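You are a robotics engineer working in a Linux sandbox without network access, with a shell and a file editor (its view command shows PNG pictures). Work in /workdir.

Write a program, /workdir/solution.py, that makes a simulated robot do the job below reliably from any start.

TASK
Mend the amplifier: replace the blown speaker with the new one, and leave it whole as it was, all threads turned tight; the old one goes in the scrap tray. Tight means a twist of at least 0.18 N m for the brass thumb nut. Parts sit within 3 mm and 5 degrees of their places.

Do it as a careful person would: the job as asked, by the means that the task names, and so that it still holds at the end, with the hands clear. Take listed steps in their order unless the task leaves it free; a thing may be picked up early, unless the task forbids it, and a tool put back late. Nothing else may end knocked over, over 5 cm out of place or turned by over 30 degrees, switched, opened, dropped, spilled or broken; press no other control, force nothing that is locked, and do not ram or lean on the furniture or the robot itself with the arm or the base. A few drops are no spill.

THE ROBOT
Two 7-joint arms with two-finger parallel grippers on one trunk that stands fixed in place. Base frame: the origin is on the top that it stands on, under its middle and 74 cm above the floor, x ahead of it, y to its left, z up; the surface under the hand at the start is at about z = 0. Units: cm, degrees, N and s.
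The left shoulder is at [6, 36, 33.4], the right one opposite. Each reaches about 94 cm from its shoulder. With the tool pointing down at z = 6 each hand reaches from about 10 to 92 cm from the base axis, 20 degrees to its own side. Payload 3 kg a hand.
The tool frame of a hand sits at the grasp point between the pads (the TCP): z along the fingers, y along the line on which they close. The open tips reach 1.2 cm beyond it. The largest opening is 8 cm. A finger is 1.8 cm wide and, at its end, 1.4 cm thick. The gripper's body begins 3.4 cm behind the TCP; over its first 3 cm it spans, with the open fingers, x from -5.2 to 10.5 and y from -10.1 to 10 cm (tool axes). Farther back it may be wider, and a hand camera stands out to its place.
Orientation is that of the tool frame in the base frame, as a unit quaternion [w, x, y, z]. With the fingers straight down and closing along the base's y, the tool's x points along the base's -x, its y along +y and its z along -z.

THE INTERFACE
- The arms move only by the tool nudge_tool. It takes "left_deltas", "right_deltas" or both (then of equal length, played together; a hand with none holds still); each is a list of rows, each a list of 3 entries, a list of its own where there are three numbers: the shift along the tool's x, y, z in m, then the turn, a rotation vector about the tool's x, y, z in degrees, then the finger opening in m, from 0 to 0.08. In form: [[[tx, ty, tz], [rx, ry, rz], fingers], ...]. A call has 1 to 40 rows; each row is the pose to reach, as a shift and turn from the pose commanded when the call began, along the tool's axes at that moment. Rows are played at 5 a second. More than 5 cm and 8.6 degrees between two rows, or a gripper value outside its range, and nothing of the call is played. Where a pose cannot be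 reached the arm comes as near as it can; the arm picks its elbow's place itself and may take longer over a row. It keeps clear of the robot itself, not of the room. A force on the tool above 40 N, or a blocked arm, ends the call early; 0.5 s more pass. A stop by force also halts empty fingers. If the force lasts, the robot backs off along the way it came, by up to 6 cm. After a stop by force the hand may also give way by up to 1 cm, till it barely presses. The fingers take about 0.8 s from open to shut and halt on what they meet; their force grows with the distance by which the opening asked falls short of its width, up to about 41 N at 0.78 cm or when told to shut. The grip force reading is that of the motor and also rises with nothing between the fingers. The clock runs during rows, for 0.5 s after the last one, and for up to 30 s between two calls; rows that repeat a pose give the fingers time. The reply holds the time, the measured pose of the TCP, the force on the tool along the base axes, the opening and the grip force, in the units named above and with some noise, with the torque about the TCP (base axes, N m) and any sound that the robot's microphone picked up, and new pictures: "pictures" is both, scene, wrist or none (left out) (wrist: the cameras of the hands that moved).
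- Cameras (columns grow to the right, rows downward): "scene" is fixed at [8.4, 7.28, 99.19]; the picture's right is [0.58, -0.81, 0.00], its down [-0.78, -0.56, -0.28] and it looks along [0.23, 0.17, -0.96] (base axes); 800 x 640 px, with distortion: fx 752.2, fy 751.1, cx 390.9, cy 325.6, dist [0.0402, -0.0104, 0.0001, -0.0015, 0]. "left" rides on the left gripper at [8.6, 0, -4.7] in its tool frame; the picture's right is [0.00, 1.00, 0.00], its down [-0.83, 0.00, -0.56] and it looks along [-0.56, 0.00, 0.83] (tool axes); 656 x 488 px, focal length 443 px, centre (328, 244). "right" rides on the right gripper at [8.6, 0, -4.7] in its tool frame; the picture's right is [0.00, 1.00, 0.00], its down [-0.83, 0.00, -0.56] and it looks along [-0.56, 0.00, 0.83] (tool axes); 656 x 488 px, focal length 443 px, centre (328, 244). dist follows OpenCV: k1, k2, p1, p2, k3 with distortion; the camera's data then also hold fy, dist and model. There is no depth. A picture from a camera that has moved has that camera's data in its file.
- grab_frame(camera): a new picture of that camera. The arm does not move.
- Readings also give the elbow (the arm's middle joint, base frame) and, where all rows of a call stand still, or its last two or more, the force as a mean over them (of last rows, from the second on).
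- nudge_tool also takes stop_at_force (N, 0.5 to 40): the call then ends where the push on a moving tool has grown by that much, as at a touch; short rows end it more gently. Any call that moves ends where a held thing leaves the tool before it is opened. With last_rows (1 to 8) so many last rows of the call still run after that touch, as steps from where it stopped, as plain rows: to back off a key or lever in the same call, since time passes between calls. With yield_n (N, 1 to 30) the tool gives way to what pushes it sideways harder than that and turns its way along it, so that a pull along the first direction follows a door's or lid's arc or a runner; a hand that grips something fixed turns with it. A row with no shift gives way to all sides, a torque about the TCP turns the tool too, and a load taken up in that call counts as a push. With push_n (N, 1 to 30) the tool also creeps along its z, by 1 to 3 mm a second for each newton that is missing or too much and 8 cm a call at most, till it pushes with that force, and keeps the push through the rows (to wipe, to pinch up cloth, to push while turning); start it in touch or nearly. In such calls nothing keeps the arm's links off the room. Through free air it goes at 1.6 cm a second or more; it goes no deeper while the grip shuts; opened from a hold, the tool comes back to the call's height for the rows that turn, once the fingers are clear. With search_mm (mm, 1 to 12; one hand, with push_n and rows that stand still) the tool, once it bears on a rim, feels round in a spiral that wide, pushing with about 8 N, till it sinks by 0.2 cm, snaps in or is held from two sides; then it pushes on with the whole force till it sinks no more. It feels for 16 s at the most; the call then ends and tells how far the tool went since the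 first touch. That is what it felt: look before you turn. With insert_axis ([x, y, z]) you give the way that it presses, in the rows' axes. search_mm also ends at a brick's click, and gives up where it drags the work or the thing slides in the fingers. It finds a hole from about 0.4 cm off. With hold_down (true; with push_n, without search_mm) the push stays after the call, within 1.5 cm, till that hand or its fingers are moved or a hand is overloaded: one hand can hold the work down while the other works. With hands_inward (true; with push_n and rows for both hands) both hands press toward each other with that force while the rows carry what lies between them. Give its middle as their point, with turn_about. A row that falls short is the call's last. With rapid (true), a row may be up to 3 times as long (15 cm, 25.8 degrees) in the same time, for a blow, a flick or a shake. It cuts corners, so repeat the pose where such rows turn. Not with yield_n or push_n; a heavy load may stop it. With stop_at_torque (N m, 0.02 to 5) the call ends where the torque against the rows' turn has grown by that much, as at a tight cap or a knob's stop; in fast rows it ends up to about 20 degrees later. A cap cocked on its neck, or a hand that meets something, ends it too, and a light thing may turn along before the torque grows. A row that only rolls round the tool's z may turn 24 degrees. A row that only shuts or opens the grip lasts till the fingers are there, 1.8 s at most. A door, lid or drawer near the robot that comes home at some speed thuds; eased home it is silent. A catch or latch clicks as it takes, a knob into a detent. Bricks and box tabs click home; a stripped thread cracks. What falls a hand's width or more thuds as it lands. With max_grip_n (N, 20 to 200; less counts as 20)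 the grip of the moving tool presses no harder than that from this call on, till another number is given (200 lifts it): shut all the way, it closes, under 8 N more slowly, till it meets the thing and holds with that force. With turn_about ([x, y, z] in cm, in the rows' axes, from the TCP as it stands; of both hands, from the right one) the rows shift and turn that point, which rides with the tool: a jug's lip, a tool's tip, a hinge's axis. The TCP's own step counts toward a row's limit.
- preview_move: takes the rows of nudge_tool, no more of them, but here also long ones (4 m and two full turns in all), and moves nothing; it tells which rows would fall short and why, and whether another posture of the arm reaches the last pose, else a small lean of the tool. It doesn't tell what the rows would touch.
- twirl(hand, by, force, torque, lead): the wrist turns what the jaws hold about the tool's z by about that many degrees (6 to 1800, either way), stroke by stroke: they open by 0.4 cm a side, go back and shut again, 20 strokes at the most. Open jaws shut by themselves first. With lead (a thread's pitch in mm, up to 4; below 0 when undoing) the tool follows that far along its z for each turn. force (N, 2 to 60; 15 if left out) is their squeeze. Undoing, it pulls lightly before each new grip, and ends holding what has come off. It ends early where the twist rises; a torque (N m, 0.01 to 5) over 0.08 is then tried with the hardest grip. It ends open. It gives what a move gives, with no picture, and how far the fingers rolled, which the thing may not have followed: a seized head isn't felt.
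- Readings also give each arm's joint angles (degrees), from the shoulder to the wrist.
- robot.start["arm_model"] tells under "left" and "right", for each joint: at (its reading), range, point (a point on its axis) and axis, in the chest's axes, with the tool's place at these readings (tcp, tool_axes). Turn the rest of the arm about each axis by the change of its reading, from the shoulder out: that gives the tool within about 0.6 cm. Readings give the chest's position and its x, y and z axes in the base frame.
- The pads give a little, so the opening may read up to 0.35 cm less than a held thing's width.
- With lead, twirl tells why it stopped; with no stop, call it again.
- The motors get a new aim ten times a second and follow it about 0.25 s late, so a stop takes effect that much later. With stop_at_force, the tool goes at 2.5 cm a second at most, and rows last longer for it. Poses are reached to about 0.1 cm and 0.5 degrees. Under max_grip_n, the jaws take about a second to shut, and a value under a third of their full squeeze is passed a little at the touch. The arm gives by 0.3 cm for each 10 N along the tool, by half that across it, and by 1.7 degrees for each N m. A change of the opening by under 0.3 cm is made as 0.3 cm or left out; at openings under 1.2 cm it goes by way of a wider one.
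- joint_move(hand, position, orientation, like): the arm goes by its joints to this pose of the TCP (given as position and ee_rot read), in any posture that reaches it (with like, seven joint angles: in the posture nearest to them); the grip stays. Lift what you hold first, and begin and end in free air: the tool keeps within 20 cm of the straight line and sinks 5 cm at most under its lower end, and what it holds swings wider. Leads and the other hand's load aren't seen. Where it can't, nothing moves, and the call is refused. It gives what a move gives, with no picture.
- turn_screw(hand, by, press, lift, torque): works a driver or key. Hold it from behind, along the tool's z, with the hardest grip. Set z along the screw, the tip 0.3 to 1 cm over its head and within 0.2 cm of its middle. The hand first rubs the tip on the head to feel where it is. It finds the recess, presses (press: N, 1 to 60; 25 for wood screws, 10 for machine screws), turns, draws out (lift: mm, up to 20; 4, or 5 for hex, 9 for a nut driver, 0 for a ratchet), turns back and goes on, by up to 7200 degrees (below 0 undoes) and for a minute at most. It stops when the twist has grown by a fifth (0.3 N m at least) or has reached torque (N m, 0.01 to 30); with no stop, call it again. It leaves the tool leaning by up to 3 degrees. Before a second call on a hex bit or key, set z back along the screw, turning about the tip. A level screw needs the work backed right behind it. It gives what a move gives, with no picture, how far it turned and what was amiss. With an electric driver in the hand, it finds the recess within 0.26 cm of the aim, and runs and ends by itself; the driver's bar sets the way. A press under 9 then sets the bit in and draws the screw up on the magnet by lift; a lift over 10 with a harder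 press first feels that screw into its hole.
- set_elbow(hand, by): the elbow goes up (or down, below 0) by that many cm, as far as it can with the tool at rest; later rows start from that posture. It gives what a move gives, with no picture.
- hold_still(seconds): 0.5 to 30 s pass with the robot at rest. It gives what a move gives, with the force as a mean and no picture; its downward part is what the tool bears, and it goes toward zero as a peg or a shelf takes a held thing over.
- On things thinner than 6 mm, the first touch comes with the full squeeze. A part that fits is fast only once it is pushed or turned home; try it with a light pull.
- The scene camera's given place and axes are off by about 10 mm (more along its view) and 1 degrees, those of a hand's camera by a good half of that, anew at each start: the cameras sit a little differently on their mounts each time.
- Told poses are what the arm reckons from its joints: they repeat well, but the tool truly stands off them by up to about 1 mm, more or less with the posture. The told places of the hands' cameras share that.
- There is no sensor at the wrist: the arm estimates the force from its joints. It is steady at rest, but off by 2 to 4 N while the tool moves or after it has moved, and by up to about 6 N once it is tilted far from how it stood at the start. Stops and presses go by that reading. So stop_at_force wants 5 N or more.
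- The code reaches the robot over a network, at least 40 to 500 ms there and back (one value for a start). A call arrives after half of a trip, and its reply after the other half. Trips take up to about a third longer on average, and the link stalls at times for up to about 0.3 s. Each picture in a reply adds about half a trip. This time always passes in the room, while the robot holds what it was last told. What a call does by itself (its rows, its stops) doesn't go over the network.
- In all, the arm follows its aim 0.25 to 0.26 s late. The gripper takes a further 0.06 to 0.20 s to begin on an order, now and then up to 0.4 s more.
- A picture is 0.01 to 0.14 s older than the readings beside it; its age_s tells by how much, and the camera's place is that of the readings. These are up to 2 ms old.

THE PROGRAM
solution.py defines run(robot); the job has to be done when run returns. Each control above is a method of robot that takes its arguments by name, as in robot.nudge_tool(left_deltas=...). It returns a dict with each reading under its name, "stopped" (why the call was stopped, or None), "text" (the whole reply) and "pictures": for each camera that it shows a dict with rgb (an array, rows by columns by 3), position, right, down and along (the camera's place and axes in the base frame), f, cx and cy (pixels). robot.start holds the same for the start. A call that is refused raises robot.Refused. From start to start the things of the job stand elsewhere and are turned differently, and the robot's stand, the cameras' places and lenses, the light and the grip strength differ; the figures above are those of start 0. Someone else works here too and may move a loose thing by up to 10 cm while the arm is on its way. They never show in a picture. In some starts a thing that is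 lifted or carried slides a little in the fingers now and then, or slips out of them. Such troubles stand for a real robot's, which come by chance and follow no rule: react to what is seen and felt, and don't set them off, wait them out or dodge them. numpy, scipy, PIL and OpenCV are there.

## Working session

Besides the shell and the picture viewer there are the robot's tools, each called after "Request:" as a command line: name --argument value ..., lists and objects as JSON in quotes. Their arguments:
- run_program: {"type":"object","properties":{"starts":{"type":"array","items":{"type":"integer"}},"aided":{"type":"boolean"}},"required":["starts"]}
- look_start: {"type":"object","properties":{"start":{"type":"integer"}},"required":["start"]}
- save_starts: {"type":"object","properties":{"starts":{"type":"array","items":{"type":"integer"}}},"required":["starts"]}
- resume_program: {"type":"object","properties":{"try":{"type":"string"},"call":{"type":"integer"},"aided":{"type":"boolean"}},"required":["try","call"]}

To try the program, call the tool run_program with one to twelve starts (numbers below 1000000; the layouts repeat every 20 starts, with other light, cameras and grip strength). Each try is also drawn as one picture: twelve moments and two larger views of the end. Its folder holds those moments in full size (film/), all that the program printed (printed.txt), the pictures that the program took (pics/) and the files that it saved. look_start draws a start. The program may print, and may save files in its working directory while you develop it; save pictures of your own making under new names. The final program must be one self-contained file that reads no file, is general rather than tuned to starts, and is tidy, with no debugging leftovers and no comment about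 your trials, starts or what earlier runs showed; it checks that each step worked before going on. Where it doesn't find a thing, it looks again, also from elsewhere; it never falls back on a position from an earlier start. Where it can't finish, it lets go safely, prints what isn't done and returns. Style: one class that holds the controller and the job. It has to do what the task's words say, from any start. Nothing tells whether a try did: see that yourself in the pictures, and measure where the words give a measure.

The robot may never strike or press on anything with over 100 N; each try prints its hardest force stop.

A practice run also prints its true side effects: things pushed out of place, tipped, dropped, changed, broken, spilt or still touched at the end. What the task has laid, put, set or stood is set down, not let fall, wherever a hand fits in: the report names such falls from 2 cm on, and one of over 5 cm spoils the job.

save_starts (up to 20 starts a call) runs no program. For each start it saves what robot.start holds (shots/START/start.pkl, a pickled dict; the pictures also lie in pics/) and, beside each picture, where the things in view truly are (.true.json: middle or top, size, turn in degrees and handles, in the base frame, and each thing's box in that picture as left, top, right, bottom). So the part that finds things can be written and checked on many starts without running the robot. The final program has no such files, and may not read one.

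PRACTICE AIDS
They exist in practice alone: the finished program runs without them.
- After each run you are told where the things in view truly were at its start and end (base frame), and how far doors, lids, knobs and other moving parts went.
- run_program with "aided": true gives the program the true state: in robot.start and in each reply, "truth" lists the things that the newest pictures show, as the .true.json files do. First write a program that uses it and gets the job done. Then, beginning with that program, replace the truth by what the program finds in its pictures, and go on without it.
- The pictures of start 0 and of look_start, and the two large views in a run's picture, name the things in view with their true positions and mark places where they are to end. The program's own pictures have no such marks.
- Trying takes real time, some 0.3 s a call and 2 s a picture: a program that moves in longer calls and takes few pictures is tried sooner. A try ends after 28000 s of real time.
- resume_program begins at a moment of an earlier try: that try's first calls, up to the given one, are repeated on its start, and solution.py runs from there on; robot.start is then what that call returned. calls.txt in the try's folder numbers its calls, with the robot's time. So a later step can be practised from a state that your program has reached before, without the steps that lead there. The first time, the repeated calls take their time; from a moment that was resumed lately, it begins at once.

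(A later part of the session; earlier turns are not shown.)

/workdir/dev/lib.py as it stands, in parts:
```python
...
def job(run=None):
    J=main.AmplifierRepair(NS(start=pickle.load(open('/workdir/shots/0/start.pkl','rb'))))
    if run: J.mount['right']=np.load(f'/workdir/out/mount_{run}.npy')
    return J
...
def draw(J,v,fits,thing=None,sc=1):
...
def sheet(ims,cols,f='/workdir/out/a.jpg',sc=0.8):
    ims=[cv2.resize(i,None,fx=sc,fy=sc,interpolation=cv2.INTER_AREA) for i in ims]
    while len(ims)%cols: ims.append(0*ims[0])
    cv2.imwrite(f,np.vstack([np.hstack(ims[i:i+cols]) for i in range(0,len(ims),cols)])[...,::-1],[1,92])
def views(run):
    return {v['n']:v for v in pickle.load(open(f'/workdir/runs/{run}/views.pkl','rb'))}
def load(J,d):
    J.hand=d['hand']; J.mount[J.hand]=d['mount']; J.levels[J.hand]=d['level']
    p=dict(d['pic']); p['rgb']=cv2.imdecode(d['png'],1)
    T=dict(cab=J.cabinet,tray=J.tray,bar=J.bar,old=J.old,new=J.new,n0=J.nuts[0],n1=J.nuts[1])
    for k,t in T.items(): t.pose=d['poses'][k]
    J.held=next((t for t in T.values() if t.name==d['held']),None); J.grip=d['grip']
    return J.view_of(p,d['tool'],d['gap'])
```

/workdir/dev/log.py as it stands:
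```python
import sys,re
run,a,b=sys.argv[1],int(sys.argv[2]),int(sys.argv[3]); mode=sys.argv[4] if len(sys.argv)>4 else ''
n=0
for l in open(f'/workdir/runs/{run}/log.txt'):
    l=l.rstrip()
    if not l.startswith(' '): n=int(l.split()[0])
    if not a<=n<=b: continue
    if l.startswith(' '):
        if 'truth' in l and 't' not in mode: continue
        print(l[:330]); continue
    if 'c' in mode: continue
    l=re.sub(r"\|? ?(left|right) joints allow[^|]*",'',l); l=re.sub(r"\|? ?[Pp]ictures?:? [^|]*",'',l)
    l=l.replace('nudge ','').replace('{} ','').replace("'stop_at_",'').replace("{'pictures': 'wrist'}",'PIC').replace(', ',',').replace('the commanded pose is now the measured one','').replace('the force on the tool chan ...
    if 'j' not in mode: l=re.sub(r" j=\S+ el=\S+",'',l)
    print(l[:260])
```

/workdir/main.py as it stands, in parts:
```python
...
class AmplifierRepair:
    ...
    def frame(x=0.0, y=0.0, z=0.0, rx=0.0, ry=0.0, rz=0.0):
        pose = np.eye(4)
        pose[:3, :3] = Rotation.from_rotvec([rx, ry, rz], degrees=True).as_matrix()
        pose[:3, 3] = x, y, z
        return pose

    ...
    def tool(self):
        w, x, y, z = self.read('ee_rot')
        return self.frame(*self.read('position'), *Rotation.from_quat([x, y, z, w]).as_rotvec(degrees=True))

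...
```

View /workdir/runs/019_start38/film.png

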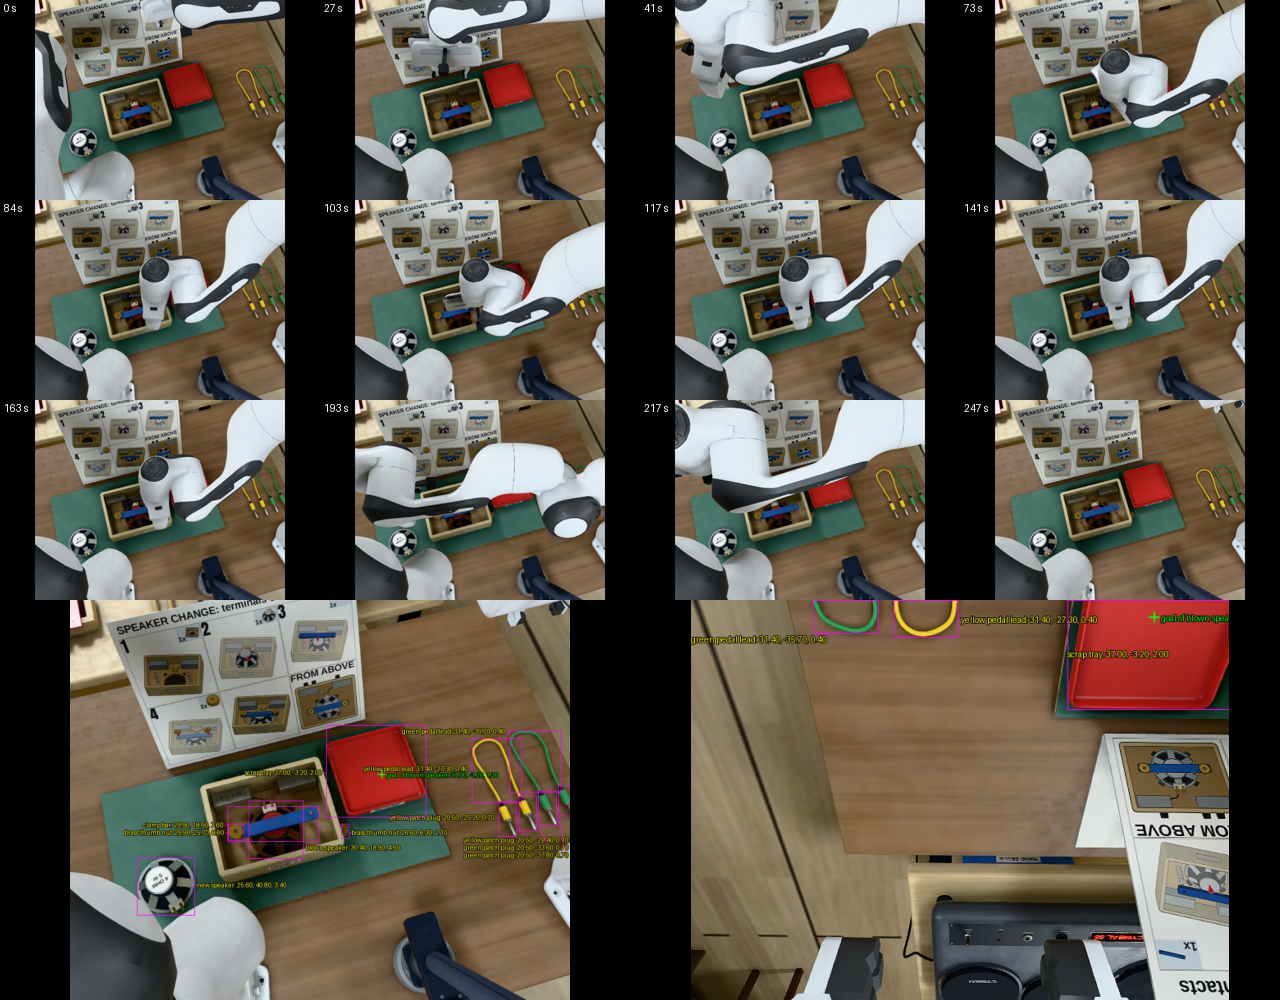

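```bash
cd /workdir && python dev/log.py 019_start39 0 62 c | cut -c1-200 | head -70; python dev/log.py 019_start39 240 294 tj | cut -c1-250 | sed 's/stops so far[^|]*//' | head -70
```

```text
   # STEP survey 0
   # spot cabinet True [34.35 14.97  0.64][-0.5  0.8 90.5] ['0.32/128', '0.44/216', '0.52/216']
   # spot cabinet True [34.42 14.4   0.56][ 0.8  0.7 90.5] ['0.51/216']
   # mount [ 0.    0.09 -0.28 -0.25  0.01  0.  ] [34.56 14.65  0.87][ 0.   0.  90.5] [0.26]
   # spot cabinet True [34.68 14.46  0.47][-0.9  0.6 90.5] ['0.31/216', '0.51/216']
   # mount [-0.02 -0.37 -0.6  -0.21 -0.36 -0.  ] [34.61 14.    0.82][ 0.   0.  90.3] [0.41, 0.22]
   # spot cabinet False [34.52 13.33  0.67][ 0.7  1.8 90. ] ['0.43/214', '0.34/215']
   # spot cabinet True [28.79 19.32  0.71][-0.2  0.3 90.1] ['0.55/159']
   # spot cabinet False [28.56 19.18  1.51][-0.6 -1.1 91.1] ['0.50/215', '0.27/216']
   # spot cabinet True [34.01 19.38  0.88][ 0.2  0.6 90.3] ['0.45/163', '0.59/179']
   # spot cabinet False [32.74 19.26  0.27][ 0.1  0.1 90.2] ['0.26/211', '0.27/214']
   # spot cabinet False [34.43 19.79  0.89][ 0.1  0.3 90.2] ['0.43/214', '0.47/204', '0.35/215', '0.25/216']
   # spot cabinet True [29.77 15.1   0.62][-0.8  0.8 90.1] ['0.40/216', '0.41/216', '0.54/216']
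   # spot cabinet False [29.44 15.43  0.91][ 0.1 -0.1 90.2] ['0.39/216', '0.39/216']
   # spot cabinet True [34.99 15.21  1.01][-0.9  1.1 90.4] ['0.43/166', '0.59/204']
   # spot cabinet False [35.24 15.42  1.01][-0.3  0.3 90.3] ['0.44/213', '0.44/214']
   # spot cabinet True [35.02 19.65  0.89][ 0.3  0.6 90.4] ['0.55/193']
   # TROUBLE LookupError('the cabinet was seen from too few sides')
   # STEP survey 31
   # spot cabinet True [34.36 14.93  0.63][-0.7  0.9 90.4] ['0.33/128', '0.52/216']
   # spot cabinet True [34.43 14.38  0.5 ][ 0.7  0.8 90.5] ['0.50/216']
   # mount [-0.    0.09 -0.31 -0.27  0.02  0.01] [34.57 14.66  0.86][ 0.   0.  90.5] [0.25]
   # spot cabinet True [34.68 14.47  0.45][-1.   0.6 90.6] ['0.35/216', '0.52/216']
   # mount [ 0.   -0.36 -0.64 -0.23 -0.31  0.02] [34.56 14.04  0.81][ 0.   0.  90.3] [0.39, 0.3]
   # spot cabinet False [34.65 14.2   0.55][-0.   1.1 90.5] ['0.37/216', '0.26/214']
   # spot cabinet True [28.82 19.32  0.73][-0.2  0.3 90.1] ['0.55/157']
   # spot cabinet False [28.54 19.24  1.49][-0.6 -1.6 91.4] ['0.44/216', '0.30/216']
   # spot cabinet True [34.07 19.38  0.91][ 0.2  0.5 90.3] ['0.58/179']
   # spot cabinet False [32.79 19.24  0.2 ][-0.2 -0.4 90. ] ['0.25/214', '0.27/214']
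   # spot cabinet False [34.47 19.72  0.87][ 0.1  0.4 90.2] ['0.42/215', '0.30/155', '0.36/215', '0.25/216']
   # spot cabinet True [29.85 15.04  0.49][-0.9  0.5 90.2] ['0.41/216', '0.52/216']
   # spot cabinet False [29.53 15.39  0.94][ 0.   0.1 90.2] ['0.39/216', '0.39/216']
   # spot cabinet True [34.94 19.57  1.01][ 0.1  0.8 90.3] ['0.58/168']
   # spot cabinet True [35.25 19.72  0.99][-0.1  0.3 90.2] ['0.53/215']
   # mount [ 0.    0.13 -0.41 -0.   -0.08 -0.03] [35.13 19.33  0.85][ 0.   0.  90.3] [0.25]
   # TROUBLE LookupError('the cabinet was seen from too few sides')
   # STEP survey 60
240 t=502.8 l n=1 PIC p=[30.8,19.69,28.96] F=[0.9,0.0,-0.4] M=[0.22,0.08,-0.04] gap=8.0 g=0.0 j=[-2,-38,33,153,17,78,-17] el=[-8,31,63]| 
   # truth [('new spe', [39.2, 46.4, 3.4], 0.0, 0), ('clamp b', [20.0, -1.1, 1.4], -90.0, 0), ('brass t', [24.0, -8.0, 1.5], -82.0, 0), ('brass t', [26.0, -4.0, 1.5], 67.0, 0), ('blown s', [37.4, -3.2, 3.8], -90.0, 0), ('practic', [32.7, 18.9, 4.9], 
   # spot cabinet True [30.04 18.89  0.88][ 0.   0.3 -0.2] ['0.94/216']
   # mount [-0.51 -0.29 -0.23 -0.33  0.28 -0.2 ] [30.03 18.86  0.96][ 0.   0.  -0.1] [0.29, 0.16, 0.25, 0.3]
241 t=506.3 l n=14 p=[35.34,23.91,26.07] F=[1.0,0.5,-0.8] M=[0.09,0.16,-0.05] gap=8.0 g=0.1 j=[17,-38,6,165,5,53,-105] el=[-6,39,64]| 
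242 t=507.1 l n=1 PIC p=[35.37,23.87,26.09] F=[1.3,1.3,-0.5] M=[-0.02,0.11,0.01] gap=8.0 g=0.1 j=[17,-37,6,165,5,53,-105] el=[-6,39,64]| 
   # truth [('new spe', [39.2, 46.4, 3.4], 0.0, 0), ('clamp b', [20.0, -1.1, 1.4], -90.0, 0), ('brass t', [24.0, -8.0, 1.5], -82.0, 0), ('brass t', [26.0, -4.0, 1.5], 67.0, 0), ('blown s', [37.4, -3.2, 3.8], -90.0, 0), ('practic', [32.7, 18.9, 4.9], 
   # spot cabinet True [30.02 18.86  0.98][-0.1  0.  -0.1] ['0.80/209']
   # mount [-0.49 -0.29 -0.22 -0.31  0.25 -0.21] [30.03 18.86  0.96][ 0.   0.  -0.1] [0.32, 0.14, 0.27, 0.29, 0.18]
243 t=510.0 l n=11 p=[41.29,13.9,32.68] F=[1.0,0.5,-2.6] M=[0.16,0.16,0.07] gap=8.0 g=0.0 j=[36,-22,-3,143,-2,60,-174] el=[3,39,66]| 
244 t=510.7 l n=1 PIC p=[41.27,13.92,32.66] F=[0.7,0.3,-1.9] M=[0.17,0.14,0.05] gap=8.0 g=0.1 j=[36,-22,-3,143,-2,60,-174] el=[3,39,66]| 
   # truth [('new spe', [39.2, 46.4, 3.4], 0.0, 0), ('clamp b', [20.0, -1.1, 1.4], -90.0, 0), ('brass t', [24.0, -8.0, 1.5], -82.0, 0), ('brass t', [26.0, -4.0, 1.5], 67.0, 0), ('blown s', [37.4, -3.2, 3.8], -90.0, 0), ('practic', [32.7, 18.9, 4.9], 
   # spot cabinet True [30.03 18.81  0.95][-0.2 -0.2 -0.1] ['0.90/216']
   # mount [-0.47 -0.32 -0.21 -0.35  0.21 -0.22] [30.02 18.86  0.94][ 0.   0.  -0.1] [0.32, 0.15, 0.18, 0.29, 0.17, 0.25]
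245 t=512.0 l n=3 p=[36.78,16.2,25.27] F=[0.7,0.8,-0.8] M=[0.03,0.31,-0.04] gap=8.0 g=0.1 j=[36,-26,-3,158,-2,48,-174] el=[1,40,65]| 
246 t=512.8 l n=1 PIC p=[36.77,16.2,25.25] F=[1.4,0.7,-1.5] M=[0.02,0.36,-0.08] gap=8.0 g=0.1 j=[36,-26,-3,158,-2,48,-174] el=[1,40,65]| 
   # truth [('new spe', [39.2, 46.4, 3.4], 0.0, 0), ('clamp b', [20.0, -1.1, 1.4], -90.0, 0), ('brass t', [24.0, -8.0, 1.5], -82.0, 0), ('brass t', [26.0, -4.0, 1.5], 67.0, 0), ('blown s', [37.4, -3.2, 3.8], -90.0, 0), ('practic', [32.7, 18.9, 4.9], 
   # spot cabinet True [29.98 18.83  0.96][-0.   0.  -0.1] ['0.75/211']
   # mount [-0.5  -0.34 -0.2  -0.39  0.24 -0.25] [30.01 18.85  0.94][ 0.   0.  -0.1] [0.31, 0.17, 0.19, 0.3, 0.2, 0.17, 0.3]
247 t=516.3 l n=14 p=[41.11,48.89,26.3] F=[0.5,1.2,-0.5] M=[-0.13,0.16,-0.2] gap=8.0 g=0.0 j=[-16,-31,-2,164,-20,37,-122] el=[-3,34,65]| 
248 t=517.1 l n=1 PIC p=[41.12,48.85,26.32] F=[0.6,1.1,-0.8] M=[-0.13,0.15,-0.19] gap=8.0 g=0.1 j=[-16,-31,-1,164,-21,37,-122] el=[-3,34,65]| 
   # truth [('new spe', [39.2, 46.4, 3.4], 0.0, 0), ('clamp b', [20.0, -1.1, 1.4], -90.0, 0), ('brass t', [24.0, -8.0, 1.5], -82.0, 0), ('brass t', [26.0, -4.0, 1.5], 67.0, 0), ('blown s', [37.4, -3.2, 3.8], -90.0, 0), ('practic', [32.7, 18.9, 4.9], 
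   # spot new speaker True [39.2  45.99  0.95][ 0.3  0.2 90. ] ['0.86/135']
249 t=521.0 l n=4 p=[41.16,48.87,38.02] F=[1.6,0.8,-0.8] M=[0.05,0.04,-0.2] gap=8.0 g=0.0 j=[-12,-40,-3,152,-16,58,-127] el=[-8,33,63]| 
250 t=524.0 l joint n=0 {'hand': 'left','position': [41.16,48.87,38.02],'orientation': [np.float64(6.029234335731686e-17),np.float64(-0.1745478622925511),np.float64(0.9846486905333804),np.float64(1.0687974042729283e-17)],'like': [-67.60469513763367,-
251 t=526.4 l n=9 p=[39.17,45.95,11.36] F=[0.4,1.0,-1.1] M=[0.02,0.01,0.02] gap=7.4 g=0.2 j=[-92,-40,90,160,68,44,-23] el=[15,16,58]| 
252 t=527.2 l n=1 PIC p=[39.19,45.94,11.41] F=[0.5,0.9,-0.6] M=[0.04,0.01,0.01] gap=7.4 g=0.0 j=[-92,-40,90,160,68,44,-23] el=[15,16,57]| 
   # truth [('new spe', [39.2, 46.4, 3.4], 0.0, 0), ('clamp b', [20.0, -1.1, 1.4], -90.0, 0), ('brass t', [24.0, -8.0, 1.5], -82.0, 0), ('brass t', [26.0, -4.0, 1.5], 67.0, 0), ('blown s', [37.4, -3.2, 3.8], -90.0, 0), ('practic', [32.7, 18.9, 4.9], 
   # spot new speaker True [39.17 45.98  0.92][-0.1 -0.2 90. ] ['0.92/117']
253 t=528.2 l n=2 p=[39.23,45.97,7.84] F=[2.3,0.2,-1.0] M=[0.11,0.27,0.0] gap=7.4 g=0.0 j=[-102,-39,102,158,74,40,-26] el=[18,17,57]| 
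254 t=530.2 l n=7 {force': 8} p=[39.15,46.04,5.46] F=[1.0,1.0,-1.2] M=[0.06,0.06,-0.13] gap=7.4 g=0.0 j=[-109,-40,110,156,81,38,-31] el=[21,17,56]| 
255 t=531.9 l n=1 p=[39.13,46.04,5.44] F=[0.7,1.2,-0.8] M=[-0.01,0.1,-0.05] gap=5.35 g=42.1 j=[-109,-40,111,156,81,38,-31] el=[21,17,56]| 
256 t=533.9 l n=7 {force': 14} p=[39.12,46.0,8.24] F=[0.7,1.3,-2.2] M=[0.02,0.06,-0.07] gap=5.3 g=40.9 j=[-101,-38,101,158,74,39,-27] el=[18,17,57]| 
257 t=535.2 l n=3 p=[39.13,45.98,15.05] F=[1.1,1.2,-3.7] M=[0.03,0.15,-0.04] gap=5.3 g=41.3 j=[-84,-43,79,161,62,50,-19] el=[12,15,57]| 
258 t=538.3 l n=12 p=[30.05,18.91,15.7] F=[1.8,1.0,-3.3] M=[0.0,0.33,-0.02] gap=5.3 g=39.8 j=[-19,-52,72,170,65,55,-58] el=[-13,21,55]| 
259 t=539.1 l n=1 PIC p=[30.06,18.94,15.69] F=[1.7,0.8,-3.2] M=[0.01,0.33,-0.02] gap=5.3 g=40.8 j=[-20,-52,72,170,65,55,-58] el=[-13,21,55]| 
   # truth [('new spe', [30.5, 18.9, 12.6], -86.0, 1), ('clamp b', [20.0, -1.1, 1.4], -90.0, 0), ('brass t', [24.0, -8.0, 1.5], -82.0, 0), ('brass t', [26.0, -4.0, 1.5], 67.0, 0), ('blown s', [37.4, -3.2, 3.8], -90.0, 0), ('practic', [32.7, 18.9, 4.9
   # grip new speaker [ 0.03 -0.07  4.5 ][ -0.2   0.2 -50.1] ['0.15/86', '0.25/89', '0.34/91', '0.22/88']
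   # TROUBLE LookupError('the new speaker does not lie in the fingers as it should')
   # STEP fit_new 259
260 t=540.3 l n=1 p=[30.18,18.91,15.72] F=[1.3,0.8,-2.2] M=[-0.07,0.11,-0.05] gap=5.3 g=40.1 j=[-20,-51,72,169,64,56,-58] el=[-13,21,55]| 
261 t=541.1 l n=1 PIC p=[30.17,18.9,15.73] F=[1.4,1.0,-2.1] M=[-0.07,0.12,-0.05] gap=5.3 g=39.9 j=[-20,-51,72,169,64,56,-58] el=[-13,21,55]| 
   # truth [('new spe', [30.6, 19.0, 12.6], -87.0, 0), ('clamp b', [20.0, -1.1, 1.4], -90.0, 0), ('brass t', [24.0, -8.0, 1.5], -82.0, 0), ('brass t', [26.0, -4.0, 1.5], 67.0, 0), ('blown s', [37.4, -3.2, 3.8], -90.0, 0), ('practic', [32.7, 18.9, 4.9
   # grip new speaker [ 0.03 -0.07  4.5 ][ -0.2   0.2 -50.1] ['0.17/89', '0.28/90', '0.39/93', '0.21/89']
   # TROUBLE LookupError('the new speaker does not lie in the fingers as it should')
   # STEP fit_new 261
262 t=542.6 l n=1 p=[30.07,18.82,15.74] F=[0.5,0.0,-2.7] M=[0.11,0.05,-0.06] gap=5.3 g=40.2 j=[-20,-51,71,169,64,56,-58] el=[-13,21,55]| 
263 t=543.4 l n=1 PIC p=[30.07,18.83,15.73] F=[0.6,0.2,-2.7] M=[0.08,0.04,-0.07] gap=5.3 g=40.6 j=[-20,-51,71,169,64,56,-58] el=[-13,21,55]| 
   # truth [('new spe', [30.5, 18.8, 12.7], -86.0, 0), ('clamp b', [20.0, -1.1, 1.4], -90.0, 0), ('brass t', [24.0, -8.0, 1.5], -82.0, 0), ('brass t', [26.0, -4.0, 1.5], 67.0, 0), ('blown s', [37.4, -3.2, 3.8], -90.0, 0), ('practic', [32.7, 18.9, 4.9
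   # grip new speaker [ 0.03 -0.07  4.5 ][ -0.2   0.2 -50.1] ['0.19/86', '0.31/89', '0.40/91', '0.21/89']
   # TROUBLE LookupError('the new speaker does not lie in the fingers as it should')
   # STEP fit_new 263
264 t=544.8 l n=1 p=[30.03,18.93,15.77] F=[0.7,1.2,-2.0] M=[-0.04,0.08,-0.05] gap=5.3 g=40.1 j=[-19,-52,71,170,65,55,-58] el=[-13,21,55]| 
265 t=545.5 l n=1 PIC p=[30.03,18.94,15.77] F=[0.8,0.9,-2.2] M=[-0.01,0.11,-0.06] gap=5.3 g=39.9 j=[-19,-52,71,170,65,55,-58] el=[-13,21,55]| 
   # truth [('new spe', [30.5, 18.9, 12.7], -87.0, 1), ('clamp b', [20.0, -1.1, 1.4], -90.0, 0), ('brass t', [24.0, -8.0, 1.5], -82.0, 0), ('brass t', [26.0, -4.0, 1.5], 67.0, 0), ('blown s', [37.4, -3.2, 3.8], -90.0, 0), ('practic', [32.7, 18.9, 4.9
   # grip new speaker [ 0.03 -0.07  4.5 ][ -0.2   0.2 -50.1] ['0.17/87', '0.25/91', '0.38/92', '0.20/88']
   # TROUBLE LookupError('the new speaker does not lie in the fingers as it should')
   # STEP fit_new 265
266 t=546.7 l n=1 p=[30.05,18.94,15.79] F=[0.7,0.6,-2.1] M=[0.0,0.2,-0.19] gap=5.3 g=40.2 j=[-20,-52,71,169,64,56,-57] el=[-13,21,55]| 
267 t=547.5 l n=1 PIC p=[30.04,18.93,15.79] F=[0.6,0.7,-1.9] M=[0.01,0.18,-0.19] gap=5.3 g=39.7 j=[-20,-52,71,169,64,56,-57] el=[-13,21,55]| 
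   # truth [('new spe', [30.5, 19.0, 12.7], -86.0, 0), ('clamp b', [20.0, -1.1, 1.4], -90.0, 0), ('brass t', [24.0, -8.0, 1.5], -82.0, 0), ('brass t', [26.0, -4.0, 1.5], 67.0, 0), ('blown s', [37.4, -3.2, 3.8], -90.0, 0), ('practic', [32.7, 18.9, 4.9
   # grip new speaker [ 0.03 -0.07  4.5 ][ -0.2   0.2 -50.1] ['0.12/88', '0.26/88', '0.35/92', '0.23/86']
   # TROUBLE LookupError('the new speaker does not lie in the fingers as it should')
   # STEP fit_new 267
268 t=548.8 l n=1 p=[30.17,18.83,15.72] F=[2.1,1.8,-2.5] M=[-0.06,0.48,-0.08] gap=5.3 g=39.9 j=[-20,-51,71,169,64,55,-58] el=[-13,21,55]| 
269 t=549.5 l n=1 PIC p=[30.18,18.83,15.72] F=[2.0,1.6,-2.5] M=[-0.05,0.47,-0.08] gap=5.3 g=40.1 j=[-20,-51,71,169,64,55,-58] el=[-13,21,55]| 
   # truth [('new spe', [30.6, 18.8, 12.6], -86.0, 0), ('clamp b', [20.0, -1.1, 1.4], -90.0, 0), ('brass t', [24.0, -8.0, 1.5], -82.0, 0), ('brass t', [26.0, -4.0, 1.5], 67.0, 0), ('blown s', [37.4, -3.2, 3.8], -90.0, 0), ('practic', [32.7, 18.9, 4.9
   # grip new speaker [ 0.03 -0.07  4.5 ][ -0.2   0.2 -50.1] ['0.20/86', '0.30/93', '0.39/92', '0.24/85']
   # TROUBLE LookupError('the new speaker does not lie in the fingers as it should')
   # STEP fit_new 269
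```

```bash
cd /workdir && cat dev/lib.py
```

```text
import sys, pickle, time; sys.path.insert(0,'/workdir')
import numpy as np, cv2
from types import SimpleNamespace as NS
from scipy.spatial.transform import Rotation as Rot
import main
np.set_printoptions(precision=2,suppress=True,linewidth=200)
def job(run=None):
    J=main.AmplifierRepair(NS(start=pickle.load(open('/workdir/shots/0/start.pkl','rb'))))
    if run: J.mount['right']=np.load(f'/workdir/out/mount_{run}.npy')
    return J
def view(J,run,n):
    p=pickle.load(open(f'/workdir/runs/{run}/v_{n}.pkl','rb')); q=p['q']
    T=np.eye(4); T[:3,:3]=Rot.from_quat([*q[1:],q[0]]).as_matrix(); T[:3,3]=p['tcp']
    v=J.view_of(p,T,p.get('gap',8)); v.truth=p.get('truth'); return v
def show(J,T):
    e=Rot.from_matrix(T[:3,:3]).as_euler('xyz',degrees=True)
    return '%s %s'%(T[:3,3],e.round(1))
def draw(J,v,fits,thing=None,sc=1):
    im=np.clip(v.image,0,255).astype(np.uint8)
    if thing is not None: im[J.unhidden(v,thing)==0]//=2
    im=cv2.resize(im,None,fx=sc,fy=sc,interpolation=cv2.INTER_CUBIC)
    for th,T,*o in fits:
        P,cl=J.edge_points(v,th,o[0] if o else th.outline,T)
        for u in J.project(v,J.apply(T,P[cl]))*sc-0.5:
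            if abs(u).max()<1e4: cv2.circle(im,(int(u[0]*16),int(u[1]*16)),20,(255,0,255),-1,cv2.LINE_AA,4)
    return im
def sheet(ims,cols,f='/workdir/out/a.jpg',sc=0.8):
    ims=[cv2.resize(i,None,fx=sc,fy=sc,interpolation=cv2.INTER_AREA) for i in ims]
    while len(ims)%cols: ims.append(0*ims[0])
    cv2.imwrite(f,np.vstack([np.hstack(ims[i:i+cols]) for i in range(0,len(ims),cols)])[...,::-1],[1,92])
def views(run):
    return {v['n']:v for v in pickle.load(open(f'/workdir/runs/{run}/views.pkl','rb'))}
def load(J,d):
    J.hand=d['hand']; J.mount[J.hand]=d['mount']; J.levels[J.hand]=d['level']
    p=dict(d['pic']); p['rgb']=cv2.imdecode(d['png'],1)
    T=dict(cab=J.cabinet,tray=J.tray,bar=J.bar,old=J.old,new=J.new,n0=J.nuts[0],n1=J.nuts[1])
    for k,t in T.items(): t.pose=d['poses'][k]
    J.held=next((t for t in T.values() if t.name==d['held']),None); J.grip=d['grip']
    return J.view_of(p,d['tool'],d['gap'])
```

```bash
cd /workdir && python dev/log.py 019_start39 60 80 c | cut -c1-200 | head -30; cat > dev/t_a.py <<'E'
from lib import *
J=job(); V=views('019_start39'); ks=sorted(V); print(ks[:6])
ims=[]
for n in ks[:2]+[252,259]:
    v=load(J,V[n]); print(n,v.tool[:3,3])
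    if n<100: ims.append(draw(J,v,[(J.cabinet,J.frame(30,19,0.9))]))
    elif n==252: ims.append(draw(J,v,[(J.new,J.new.pose)]))
    else: ims.append(draw(J,v,[(J.new,v.tool@J.grip)]))
sheet(ims,2,sc=1)
E
cd dev && python t_a.py
```

```text
   # spot cabinet True [35.25 19.72  0.99][-0.1  0.3 90.2] ['0.53/215']
   # mount [ 0.    0.13 -0.41 -0.   -0.08 -0.03] [35.13 19.33  0.85][ 0.   0.  90.3] [0.25]
   # TROUBLE LookupError('the cabinet was seen from too few sides')
   # STEP survey 60
   # spot cabinet True [29.83 18.66 -0.51][-0.1  0.2  0.2] ['0.96/216']
   # spot cabinet True [29.83 18.94 -0.51][-0.6  0.8  0.3] ['0.91/216']
   # mount [-0.    0.35 -1.12 -0.46 -0.08 -0.02] [30.13 19.29  0.77][0.  0.  0.2] [0.52]
   # spot cabinet True [30.09 19.14  0.64][0.4 0.1 0.2] ['0.94/215']
   # mount [ 0.01  0.34 -1.29 -0.08 -0.21 -0.01] [30.06 18.9   0.82][0.  0.  0.2] [0.62, 0.15]
   # spot cabinet True [30.02 18.94  0.8 ][ 0.2 -0.   0.2] ['0.97/216']
   # mount [ 0.03  0.37 -1.3  -0.07 -0.22 -0.01] [30.06 18.93  0.82][0.  0.  0.2] [0.61, 0.15, 0.13]
   # spot cabinet True [30.06 18.96  0.84][-0.   0.1  0.2] ['0.97/216']
   # mount [ 0.04  0.33 -1.37 -0.14 -0.22 -0.02] [30.05 18.94  0.89][0.  0.  0.2] [0.6, 0.18, 0.14, 0.23]
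   # spot cabinet True [30.09 18.95  0.87][ 0.  -0.3  0.2] ['0.91/214']
   # mount [ 0.04  0.33 -1.35 -0.15 -0.22  0.11] [30.05 18.95  0.87][0.  0.  0.1] [0.61, 0.22, 0.12, 0.24, 0.23]
   # spot cabinet True [30.1  18.87  0.86][-0.  -0.3  0.2] ['0.92/216']
   # mount [ 0.07  0.35 -1.4  -0.13 -0.28  0.11] [30.07 18.94  0.91][0.  0.  0.1] [0.56, 0.18, 0.15, 0.26, 0.25, 0.29]
   # spot cabinet True [30.05 18.93  0.9 ][-0.1 -0.1  0.1] ['0.94/212']
   # mount [ 0.08  0.34 -1.39 -0.13 -0.31  0.1 ] [30.06 18.94  0.9 ][0.  0.  0.1] [0.53, 0.2, 0.11, 0.25, 0.23, 0.29, 0.2]
[5, 7, 9, 11, 13, 15]
5 [33.49 22.05 40.19]
7 [31.35 11.63 43.91]
252 [39.19 45.94 11.41]
259 [30.06 18.94 15.69]
```

View /workdir/out/a.jpg

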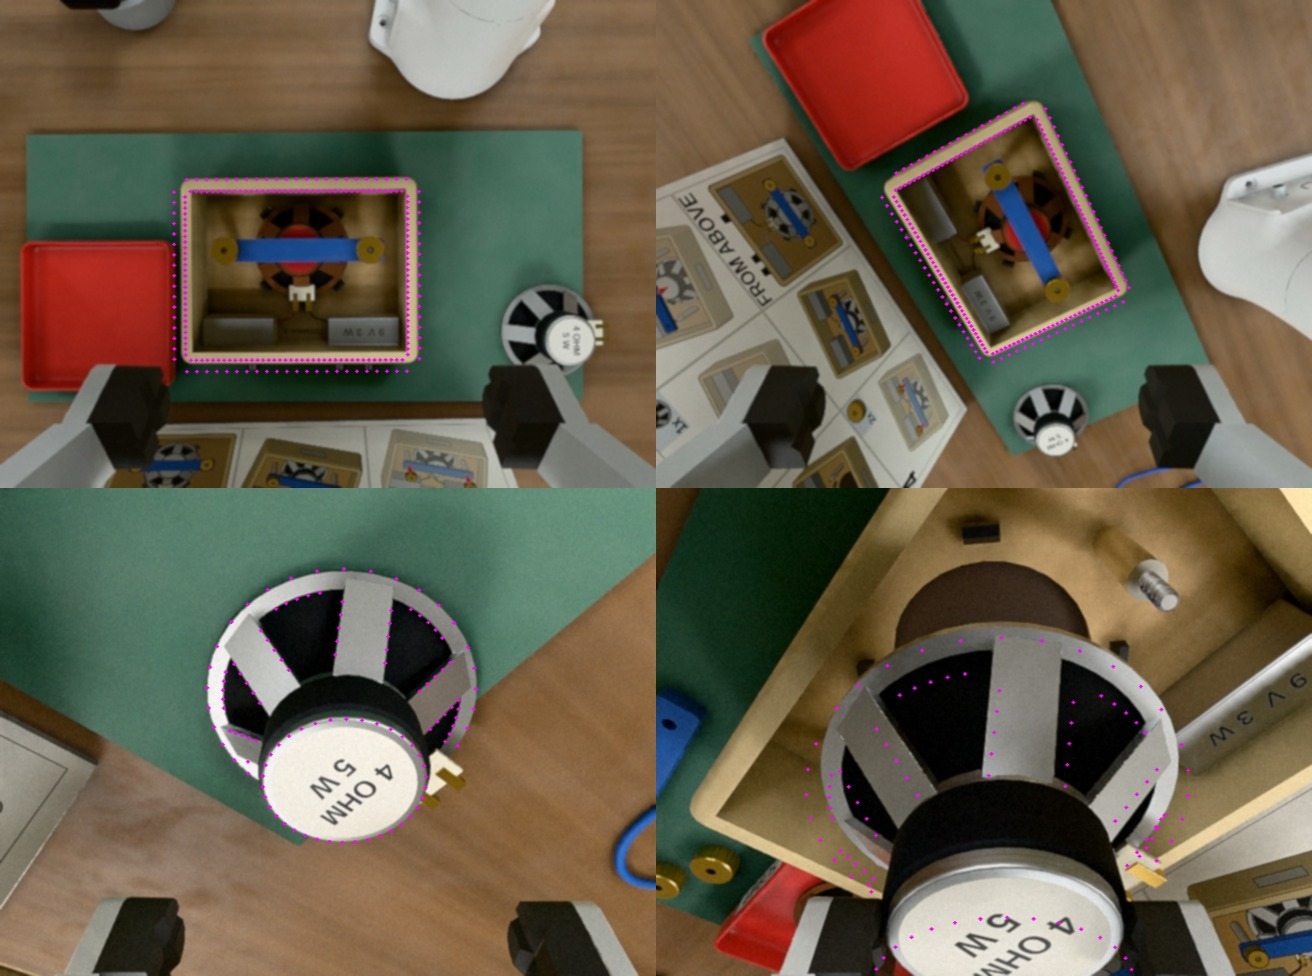

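```bash
cd /workdir && for f in runs/*/log.txt; do if grep -q "left the tool" $f; then echo == $f; grep -A12 "left the tool" $f | awk '/left the tool/{print substr($0,1,70); want=1} /TROUBLE/{print substr($0,1,90)} /# truth/{if(want){print substr($0,1,260); want=0}}'; fi; done
```

```text
== runs/015_start14/log.txt
193 t=394.7 l nudge n=3 {} p=[40.25, 45.57, 14.96] F=[-0.7, 0.4, -1.4]
   # TROUBLE LookupError('the new speaker slipped out of the fingers')
   # truth [('new spe', [39.9, 45.8, 3.4], 46.0, 0), ('clamp b', [20.2, -2.1, 1.4], -90.0, 0), ('brass t', [25.9, -9.6, 1.5], -52.0, 0), ('brass t', [26.1, -5.1, 1.5], 41.0, 0), ('blown s', [37.6, -3.2, 3.8], -90.0, 0), ('practic', [32.5, 18.9, 4.9], -90.0, 0)
217 t=442.9 l nudge n=3 {} p=[29.84, 18.9, 14.9] F=[-1.0, 0.1, 0.4] M=
   # TROUBLE LookupError('the new speaker slipped out of the fingers')
   # truth [('new spe', [30.3, 18.9, 4.6], -91.0, 0), ('clamp b', [20.2, -2.1, 1.4], -90.0, 0), ('brass t', [25.9, -9.6, 1.5], -52.0, 0), ('brass t', [26.1, -5.1, 1.5], 41.0, 0), ('blown s', [37.6, -3.2, 3.8], -90.0, 0), ('practic', [32.5, 18.9, 4.9], -90.0, 0
== runs/017_start32/log.txt
211 t=424.5 l nudge n=31 {} p=[37.02, 38.31, 15.02] F=[-1.2, -1.2, 1.0
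   # TROUBLE LookupError('the new speaker slipped out of the fingers')
   # truth [('new spe', [37.2, 39.6, 3.4], 116.0, 0), ('clamp b', [20.0, -1.1, 1.4], -90.0, 0), ('brass t', [23.8, -8.1, 1.5], -83.0, 0), ('brass t', [26.0, -4.0, 1.5], 13.0, 0), ('blown s', [37.6, -3.2, 3.8], -90.0, 0), ('practic', [32.6, 18.9, 4.9], -90.0, 0
== runs/017_start33/log.txt
200 t=410.7 l nudge n=5 {} p=[39.96, 41.04, 14.84] F=[-2.0, 1.4, -0.6]
   # TROUBLE LookupError('the new speaker slipped out of the fingers')
   # truth [('new spe', [39.9, 40.8, 3.4], 142.0, 0), ('clamp b', [20.0, -1.0, 1.4], -90.0, 0), ('brass t', [23.9, -8.0, 1.5], -83.0, 0), ('brass t', [25.9, -4.0, 1.5], -93.0, 0), ('blown s', [37.7, -3.3, 3.8], -90.0, 0), ('practic', [32.6, 18.9, 4.9], -90.0, 
279 t=574.4 r nudge n=3 {} p=[25.92, -3.91, 12.0] F=[-1.5, -0.4, -1.0]
   # TROUBLE LookupError('the thumb nut slipped out of the fingers')
   # truth [('new spe', [30.4, 19.0, 4.6], -90.0, 0), ('clamp b', [29.9, 19.0, 7.6], -90.0, 0), ('brass t', [29.9, 25.8, 8.8], -32.0, 0), ('brass t', [26.1, -3.0, 1.5], -93.0, 0), ('blown s', [37.7, -3.3, 3.8], -90.0, 0), ('practic', [32.6, 19.0, 4.9], -90.0, 
== runs/017_start36/log.txt
272 t=576.5 r nudge n=7 {'stop_at_force': 14} p=[26.17, -4.97, 5.24] F
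   # TROUBLE LookupError('the thumb nut slipped out of the fingers')
   # truth [('new spe', [30.4, 18.8, 4.6], -90.0, 0), ('clamp b', [30.0, 18.9, 7.6], -90.0, 0), ('brass t', [29.9, 25.6, 8.8], -32.0, 0), ('brass t', [26.3, -4.9, 1.5], 24.0, 0), ('blown s', [37.6, -3.3, 3.8], -90.0, 0), ('practic', [32.6, 18.9, 4.9], -90.0, 0
== runs/017_start39/log.txt
78 t=184.8 l nudge n=3 {} p=[22.88, -4.96, 6.2] F=[1.4, 0.3, 0.0] M=[0
   # TROUBLE LookupError('the thumb nut slipped out of the fingers')
   # truth [('new spe', [39.2, 46.4, 3.4], 0.0, 0), ('clamp b', [29.9, 19.1, 7.6], -91.0, 0), ('brass t', [30.0, 25.9, 8.6], -90.0, 0), ('brass t', [22.9, -5.1, 1.5], 22.0, 0), ('blown s', [30.3, 19.1, 4.6], -91.0, 0), ('practic', [32.6, 19.1, 4.9], -91.0, 0)]
87 t=195.8 l nudge n=3 {} p=[22.92, -5.11, 12.0] F=[0.7, 0.6, 0.0] M=[
   # TROUBLE LookupError('the thumb nut slipped out of the fingers')
   # truth [('new spe', [39.2, 46.4, 3.4], 0.0, 0), ('clamp b', [29.9, 19.1, 7.6], -91.0, 0), ('brass t', [30.0, 25.9, 8.6], -90.0, 0), ('brass t', [23.0, -5.0, 1.5], 6.0, 0), ('blown s', [30.3, 19.1, 4.6], -91.0, 0), ('practic', [32.6, 19.1, 4.9], -91.0, 0)]
97 t=207.9 l nudge n=3 {} p=[22.79, -5.06, 6.21] F=[0.7, 1.7, 1.1] M=[
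   # TROUBLE LookupError('the thumb nut slipped out of the fingers')
   # truth [('new spe', [39.2, 46.4, 3.4], 0.0, 0), ('clamp b', [29.9, 19.1, 7.6], -91.0, 0), ('brass t', [30.0, 25.9, 8.6], -90.0, 0), ('brass t', [22.8, -4.9, 1.5], 21.0, 0), ('blown s', [30.3, 19.1, 4.6], -91.0, 0), ('practic', [32.6, 19.1, 4.9], -91.0, 0)]
107 t=220.2 l nudge n=3 {} p=[22.92, -4.95, 11.95] F=[0.8, 1.1, -0.4] 
   # TROUBLE LookupError('the thumb nut slipped out of the fingers')
   # truth [('new spe', [39.2, 46.4, 3.4], 0.0, 0), ('clamp b', [29.9, 19.1, 7.6], -91.0, 0), ('brass t', [30.0, 25.9, 8.6], -90.0, 0), ('brass t', [22.8, -4.9, 1.5], 17.0, 0), ('blown s', [30.3, 19.1, 4.6], -91.0, 0), ('practic', [32.6, 19.1, 4.9], -91.0, 0)]
== runs/019_start30/log.txt
90 t=216.5 r nudge n=32 {} p=[27.64, 11.8, 12.76] F=[0.6, 2.1, 0.3] M=
   # TROUBLE LookupError('the thumb nut slipped out of the fingers')
   # truth [('new spe', [35.3, 45.3, 3.4], -116.0, 0), ('clamp b', [29.1, 7.1, 7.5], -74.0, 0), ('brass t', [27.2, 13.7, 8.7], -12.0, 0), ('brass t', [26.8, -7.2, 1.5], 8.0, 0), ('blown s', [29.5, 7.1, 4.6], -74.0, 0), ('practic', [31.6, 7.9, 4.9], -74.0, 0)]
   # TROUBLE LookupError('the arm was stopped on its way')
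== runs/019_start38/log.txt
67 t=170.6 r nudge n=34 {} p=[27.98, 4.6, 12.71] F=[-0.3, 0.6, 1.4] M=
   # TROUBLE LookupError('the thumb nut slipped out of the fingers')
   # truth [('new spe', [25.6, 40.8, 3.4], 107.0, 0), ('clamp b', [29.9, 18.9, 7.6], -90.0, 0), ('brass t', [30.0, 25.7, 8.6], -90.0, 0), ('brass t', [26.6, 6.3, 2.1], 154.0, 90), ('blown s', [30.4, 18.9, 4.6], -90.0, 0), ('practic', [32.6, 18.9, 4.9], -90.0, 
```

```bash
cd /workdir && ls dev shots | head -80; cat dev/t_plan.py | head -40
```

```text
dev:
after_torque.py
build.sh
kin.py
lib.py
log.py
main_v1.py
main_v2.py
main_v3.py
main_v4.py
sum.sh
t1.py
t2.py
t3.py
t4.py
t5.py
t_a.py
t_plan.py
trouble.py
wrap.py

shots:
0
1
10
11
12
13
14
15
16
17
18
19
2
3
4
5
6
7
8
9
import sys; sys.path.insert(0,'/workdir/dev')
from lib import *
ims=[]
for run in sys.argv[1:]:
    J=job(); V=views(run); ns=sorted(V)
    k=next(i for i,n in enumerate(ns) if V[n]['poses']['bar'] is not None)
    J.worker='right'
    load(J,V[ns[k]]); poses={t:getattr(J,t).pose for t in ('cabinet','tray','new','old','bar')}; np_=[n.pose for n in J.nuts]
    v=load(J,V[ns[8]])
    for t,p in poses.items(): getattr(J,t).pose=p
    for n,p in zip(J.nuts,np_): n.pose=p
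    J.map_board(v); t=time.time(); J.plan_places()
    print(run,round(time.time()-t,1),[(p.place.pose[:2,3].round(1).tolist(),round(J.heading(p.place.tool)),round(J.strain(p.place.tool,J.obstacles(p),p.open),2)) for p in (J.bar,*J.nuts)])
    ims.append(draw(J,v,[(p,p.place.pose) for p in (J.bar,*J.nuts)]+[(J.tray,J.tray.pose)]))
sheet(ims,2,sc=1)
```

```bash
cd /workdir && python dev/log.py 019_start39 270 294 j | cut -c1-240 | sed 's/stops so far[^|]*//' | head -60
```

```text
270 t=550.7 l n=1 p=[29.99,18.89,15.74] F=[1.7,1.5,-2.3] M=[0.07,0.25,-0.08] gap=5.3 g=40.5 j=[-19,-52,71,170,64,55,-58] el=[-13,21,55]| 
271 t=551.5 l n=1 PIC p=[29.99,18.88,15.75] F=[1.2,1.0,-2.6] M=[0.05,0.14,-0.04] gap=5.3 g=39.5 j=[-19,-52,71,170,64,55,-58] el=[-13,21,55]| 
   # grip new speaker [ 0.78 -0.21  5.08][ -0.1   0.5 -50.1] ['0.17/88', '0.33/88', '0.43/93', '0.22/88']
   # cab True [30.03 18.9   0.96][-0.  -0.1 -0.1] ['0.87/84']
272 t=555.8 l n=16 {force': 10} p=[30.71,18.42,9.43] F=[1.7,1.1,-3.3] M=[-0.02,0.13,0.1] gap=5.3 g=39.7 j=[-35,-41,92,166,77,42,-65] el=[-6,17,57]| 
273 t=556.9 l n=3 p=[30.59,18.44,8.64] F=[1.7,0.5,-2.6] M=[0.11,0.19,-0.06] gap=5.3 g=40.2 j=[-37,-40,95,166,79,41,-66] el=[-6,17,57]| 
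274 t=558.6 l n=9 {force': 11} p=[30.56,18.54,8.06] F=[0.5,0.5,-2.5] M=[0.11,0.0,0.08] gap=5.28 g=39.7 j=[-39,-41,97,166,80,41,-67] el=[-5,16,57]| | stopped in row 6 (left hand): the force on the tool cha
275 t=560.0 l n=6 {force': 11} p=[30.63,18.51,7.94] F=[0.9,1.1,-3.9] M=[0.01,0.22,0.01] gap=5.28 g=39.1 j=[-39,-41,98,165,81,40,-67] el=[-6,16,57]| | stopped in row 4 (left hand): the force on the tool ch
276 t=561.2 l n=5 {force': 11} p=[30.61,18.45,7.94] F=[1.1,2.1,-3.8] M=[0.03,0.17,0.06] gap=5.28 g=39.7 j=[-39,-40,97,165,80,40,-67] el=[-5,16,57]| | stopped in row 3 (left hand): the force on the tool ch
277 t=562.6 l n=4 {force': 14} p=[30.58,18.43,9.45] F=[1.6,0.2,-3.8] M=[0.1,0.05,-0.11] gap=5.28 g=39.5 j=[-34,-41,92,167,77,42,-65] el=[-7,17,57]| 
278 t=563.6 l n=2 p=[30.59,18.46,14.97] F=[1.6,1.7,-1.9] M=[-0.08,0.28,-0.18] gap=5.28 g=39.4 j=[-22,-49,74,168,65,52,-58] el=[-12,20,56]| 
279 t=564.3 l n=1 p=[30.67,18.48,16.4] F=[1.1,1.9,-3.3] M=[-0.05,0.13,-0.07] gap=5.28 g=39.7 j=[-20,-51,70,168,62,56,-57] el=[-13,21,56]| 
280 t=565.2 l n=1 PIC p=[30.67,18.48,16.38] F=[1.3,2.1,-3.4] M=[-0.06,0.14,-0.08] gap=5.28 g=39.8 j=[-20,-51,70,168,62,56,-57] el=[-13,21,56]| 
   # grip new speaker [ 0.78 -0.21  5.08][ -0.1   0.5 -50.1] ['0.27/92', '0.30/97', '0.25/99', '0.28/87']
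   # TROUBLE LookupError('the new speaker does not lie in the fingers as it should')
   # STEP fit_new 280
281 t=566.4 l n=1 p=[30.64,18.44,16.32] F=[1.1,1.1,-4.0] M=[0.08,0.07,0.01] gap=5.28 g=39.5 j=[-20,-51,71,168,63,55,-57] el=[-13,21,55]| 
282 t=567.1 l n=1 PIC p=[30.65,18.43,16.33] F=[1.2,0.7,-3.9] M=[0.11,0.08,0.01] gap=5.28 g=39.3 j=[-20,-51,71,168,63,55,-57] el=[-13,21,55]| 
   # grip new speaker [ 0.78 -0.21  5.08][ -0.1   0.5 -50.1] ['0.22/92', '0.28/97', '0.22/100', '0.30/88']
   # TROUBLE LookupError('the new speaker does not lie in the fingers as it should')
   # STEP fit_new 282
283 t=568.4 l n=1 p=[30.65,18.43,16.33] F=[1.2,0.8,-4.1] M=[0.11,0.08,0.01] gap=5.28 g=39.6 j=[-20,-51,71,168,63,55,-57] el=[-13,21,55]| 
284 t=569.1 l n=1 PIC p=[30.65,18.43,16.33] F=[1.0,0.9,-3.9] M=[0.09,0.07,0.0] gap=5.28 g=39.3 j=[-20,-51,71,168,63,55,-57] el=[-13,21,55]| 
   # grip new speaker [ 0.78 -0.21  5.08][ -0.1   0.5 -50.1] ['0.24/92', '0.32/93', '0.29/101', '0.28/88']
   # TROUBLE LookupError('the new speaker does not lie in the fingers as it should')
   # STEP fit_new 284
285 t=570.4 l n=1 p=[30.65,18.43,16.35] F=[0.6,0.8,-3.5] M=[0.05,-0.02,-0.12] gap=5.28 g=39.2 j=[-20,-51,71,168,63,55,-56] el=[-13,21,55]| 
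286 t=571.1 l n=1 PIC p=[30.65,18.43,16.34] F=[0.5,0.8,-3.6] M=[0.06,-0.03,-0.11] gap=5.28 g=39.4 j=[-20,-51,71,168,63,55,-56] el=[-13,21,55]| 
   # grip new speaker [ 0.78 -0.21  5.08][ -0.1   0.5 -50.1] ['0.25/92', '0.28/92', '0.33/100', '0.18/92']
   # TROUBLE LookupError('the new speaker does not lie in the fingers as it should')
287 t=574.2 l n=9 p=[40.81,42.19,14.94] F=[0.2,0.1,-3.2] M=[0.05,-0.03,-0.05] gap=5.28 g=38.9 j=[-77,-36,78,160,56,44,-49] el=[10,17,60]| 
288 t=575.2 l n=2 p=[40.86,42.11,9.01] F=[0.8,1.8,-3.2] M=[-0.01,-0.11,-0.07] gap=5.28 g=39.3 j=[-96,-28,101,159,63,31,-53] el=[16,21,61]| 
289 t=576.0 l n=1 PIC p=[40.83,42.1,8.99] F=[0.8,1.8,-3.2] M=[-0.01,-0.11,-0.06] gap=5.28 g=39.6 j=[-96,-28,101,159,63,31,-53] el=[16,21,61]| 
   # grip new speaker [ 0.78 -0.21  5.08][ -0.1   0.5 -50.1] ['0.20/91', '0.29/91', '0.40/97', '0.18/95']
290 t=577.5 l n=1 p=[40.83,42.1,8.99] F=[1.9,1.9,-1.1] M=[-0.06,-0.01,-0.12] gap=6.38 g=0.0 j=[-96,-28,101,159,63,31,-53] el=[16,21,61]| 
291 t=580.0 l n=10 p=[40.7,42.15,38.09] F=[1.1,1.3,0.0] M=[0.04,0.07,-0.15] gap=6.38 g=0.0 j=[-66,-55,43,144,34,83,-42] el=[2,13,56]| 
292 t=582.0 l n=7 p=[40.11,60.9,37.92] F=[1.5,0.8,0.7] M=[0.14,0.12,-0.06] gap=6.38 g=0.1 j=[-84,-33,41,135,22,72,-55] el=[10,24,63]| 
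293 t=582.8 l n=1 p=[40.1,60.87,37.93] F=[1.1,1.1,0.1] M=[0.1,0.07,0.0] gap=6.38 g=0.0 j=[-84,-33,41,135,22,72,-55] el=[10,24,63]| 
294 t=584.8 l joint n=0 {'hand': 'left','position': [40.1,60.87,37.93],'orientation': [np.float64(5.821818169227534e-17),np.float64(-0.30988188947697454),np.float64(0.9507750599243651),np.float64(1.8974793203085535e-17)],'like': [-36.104225
```

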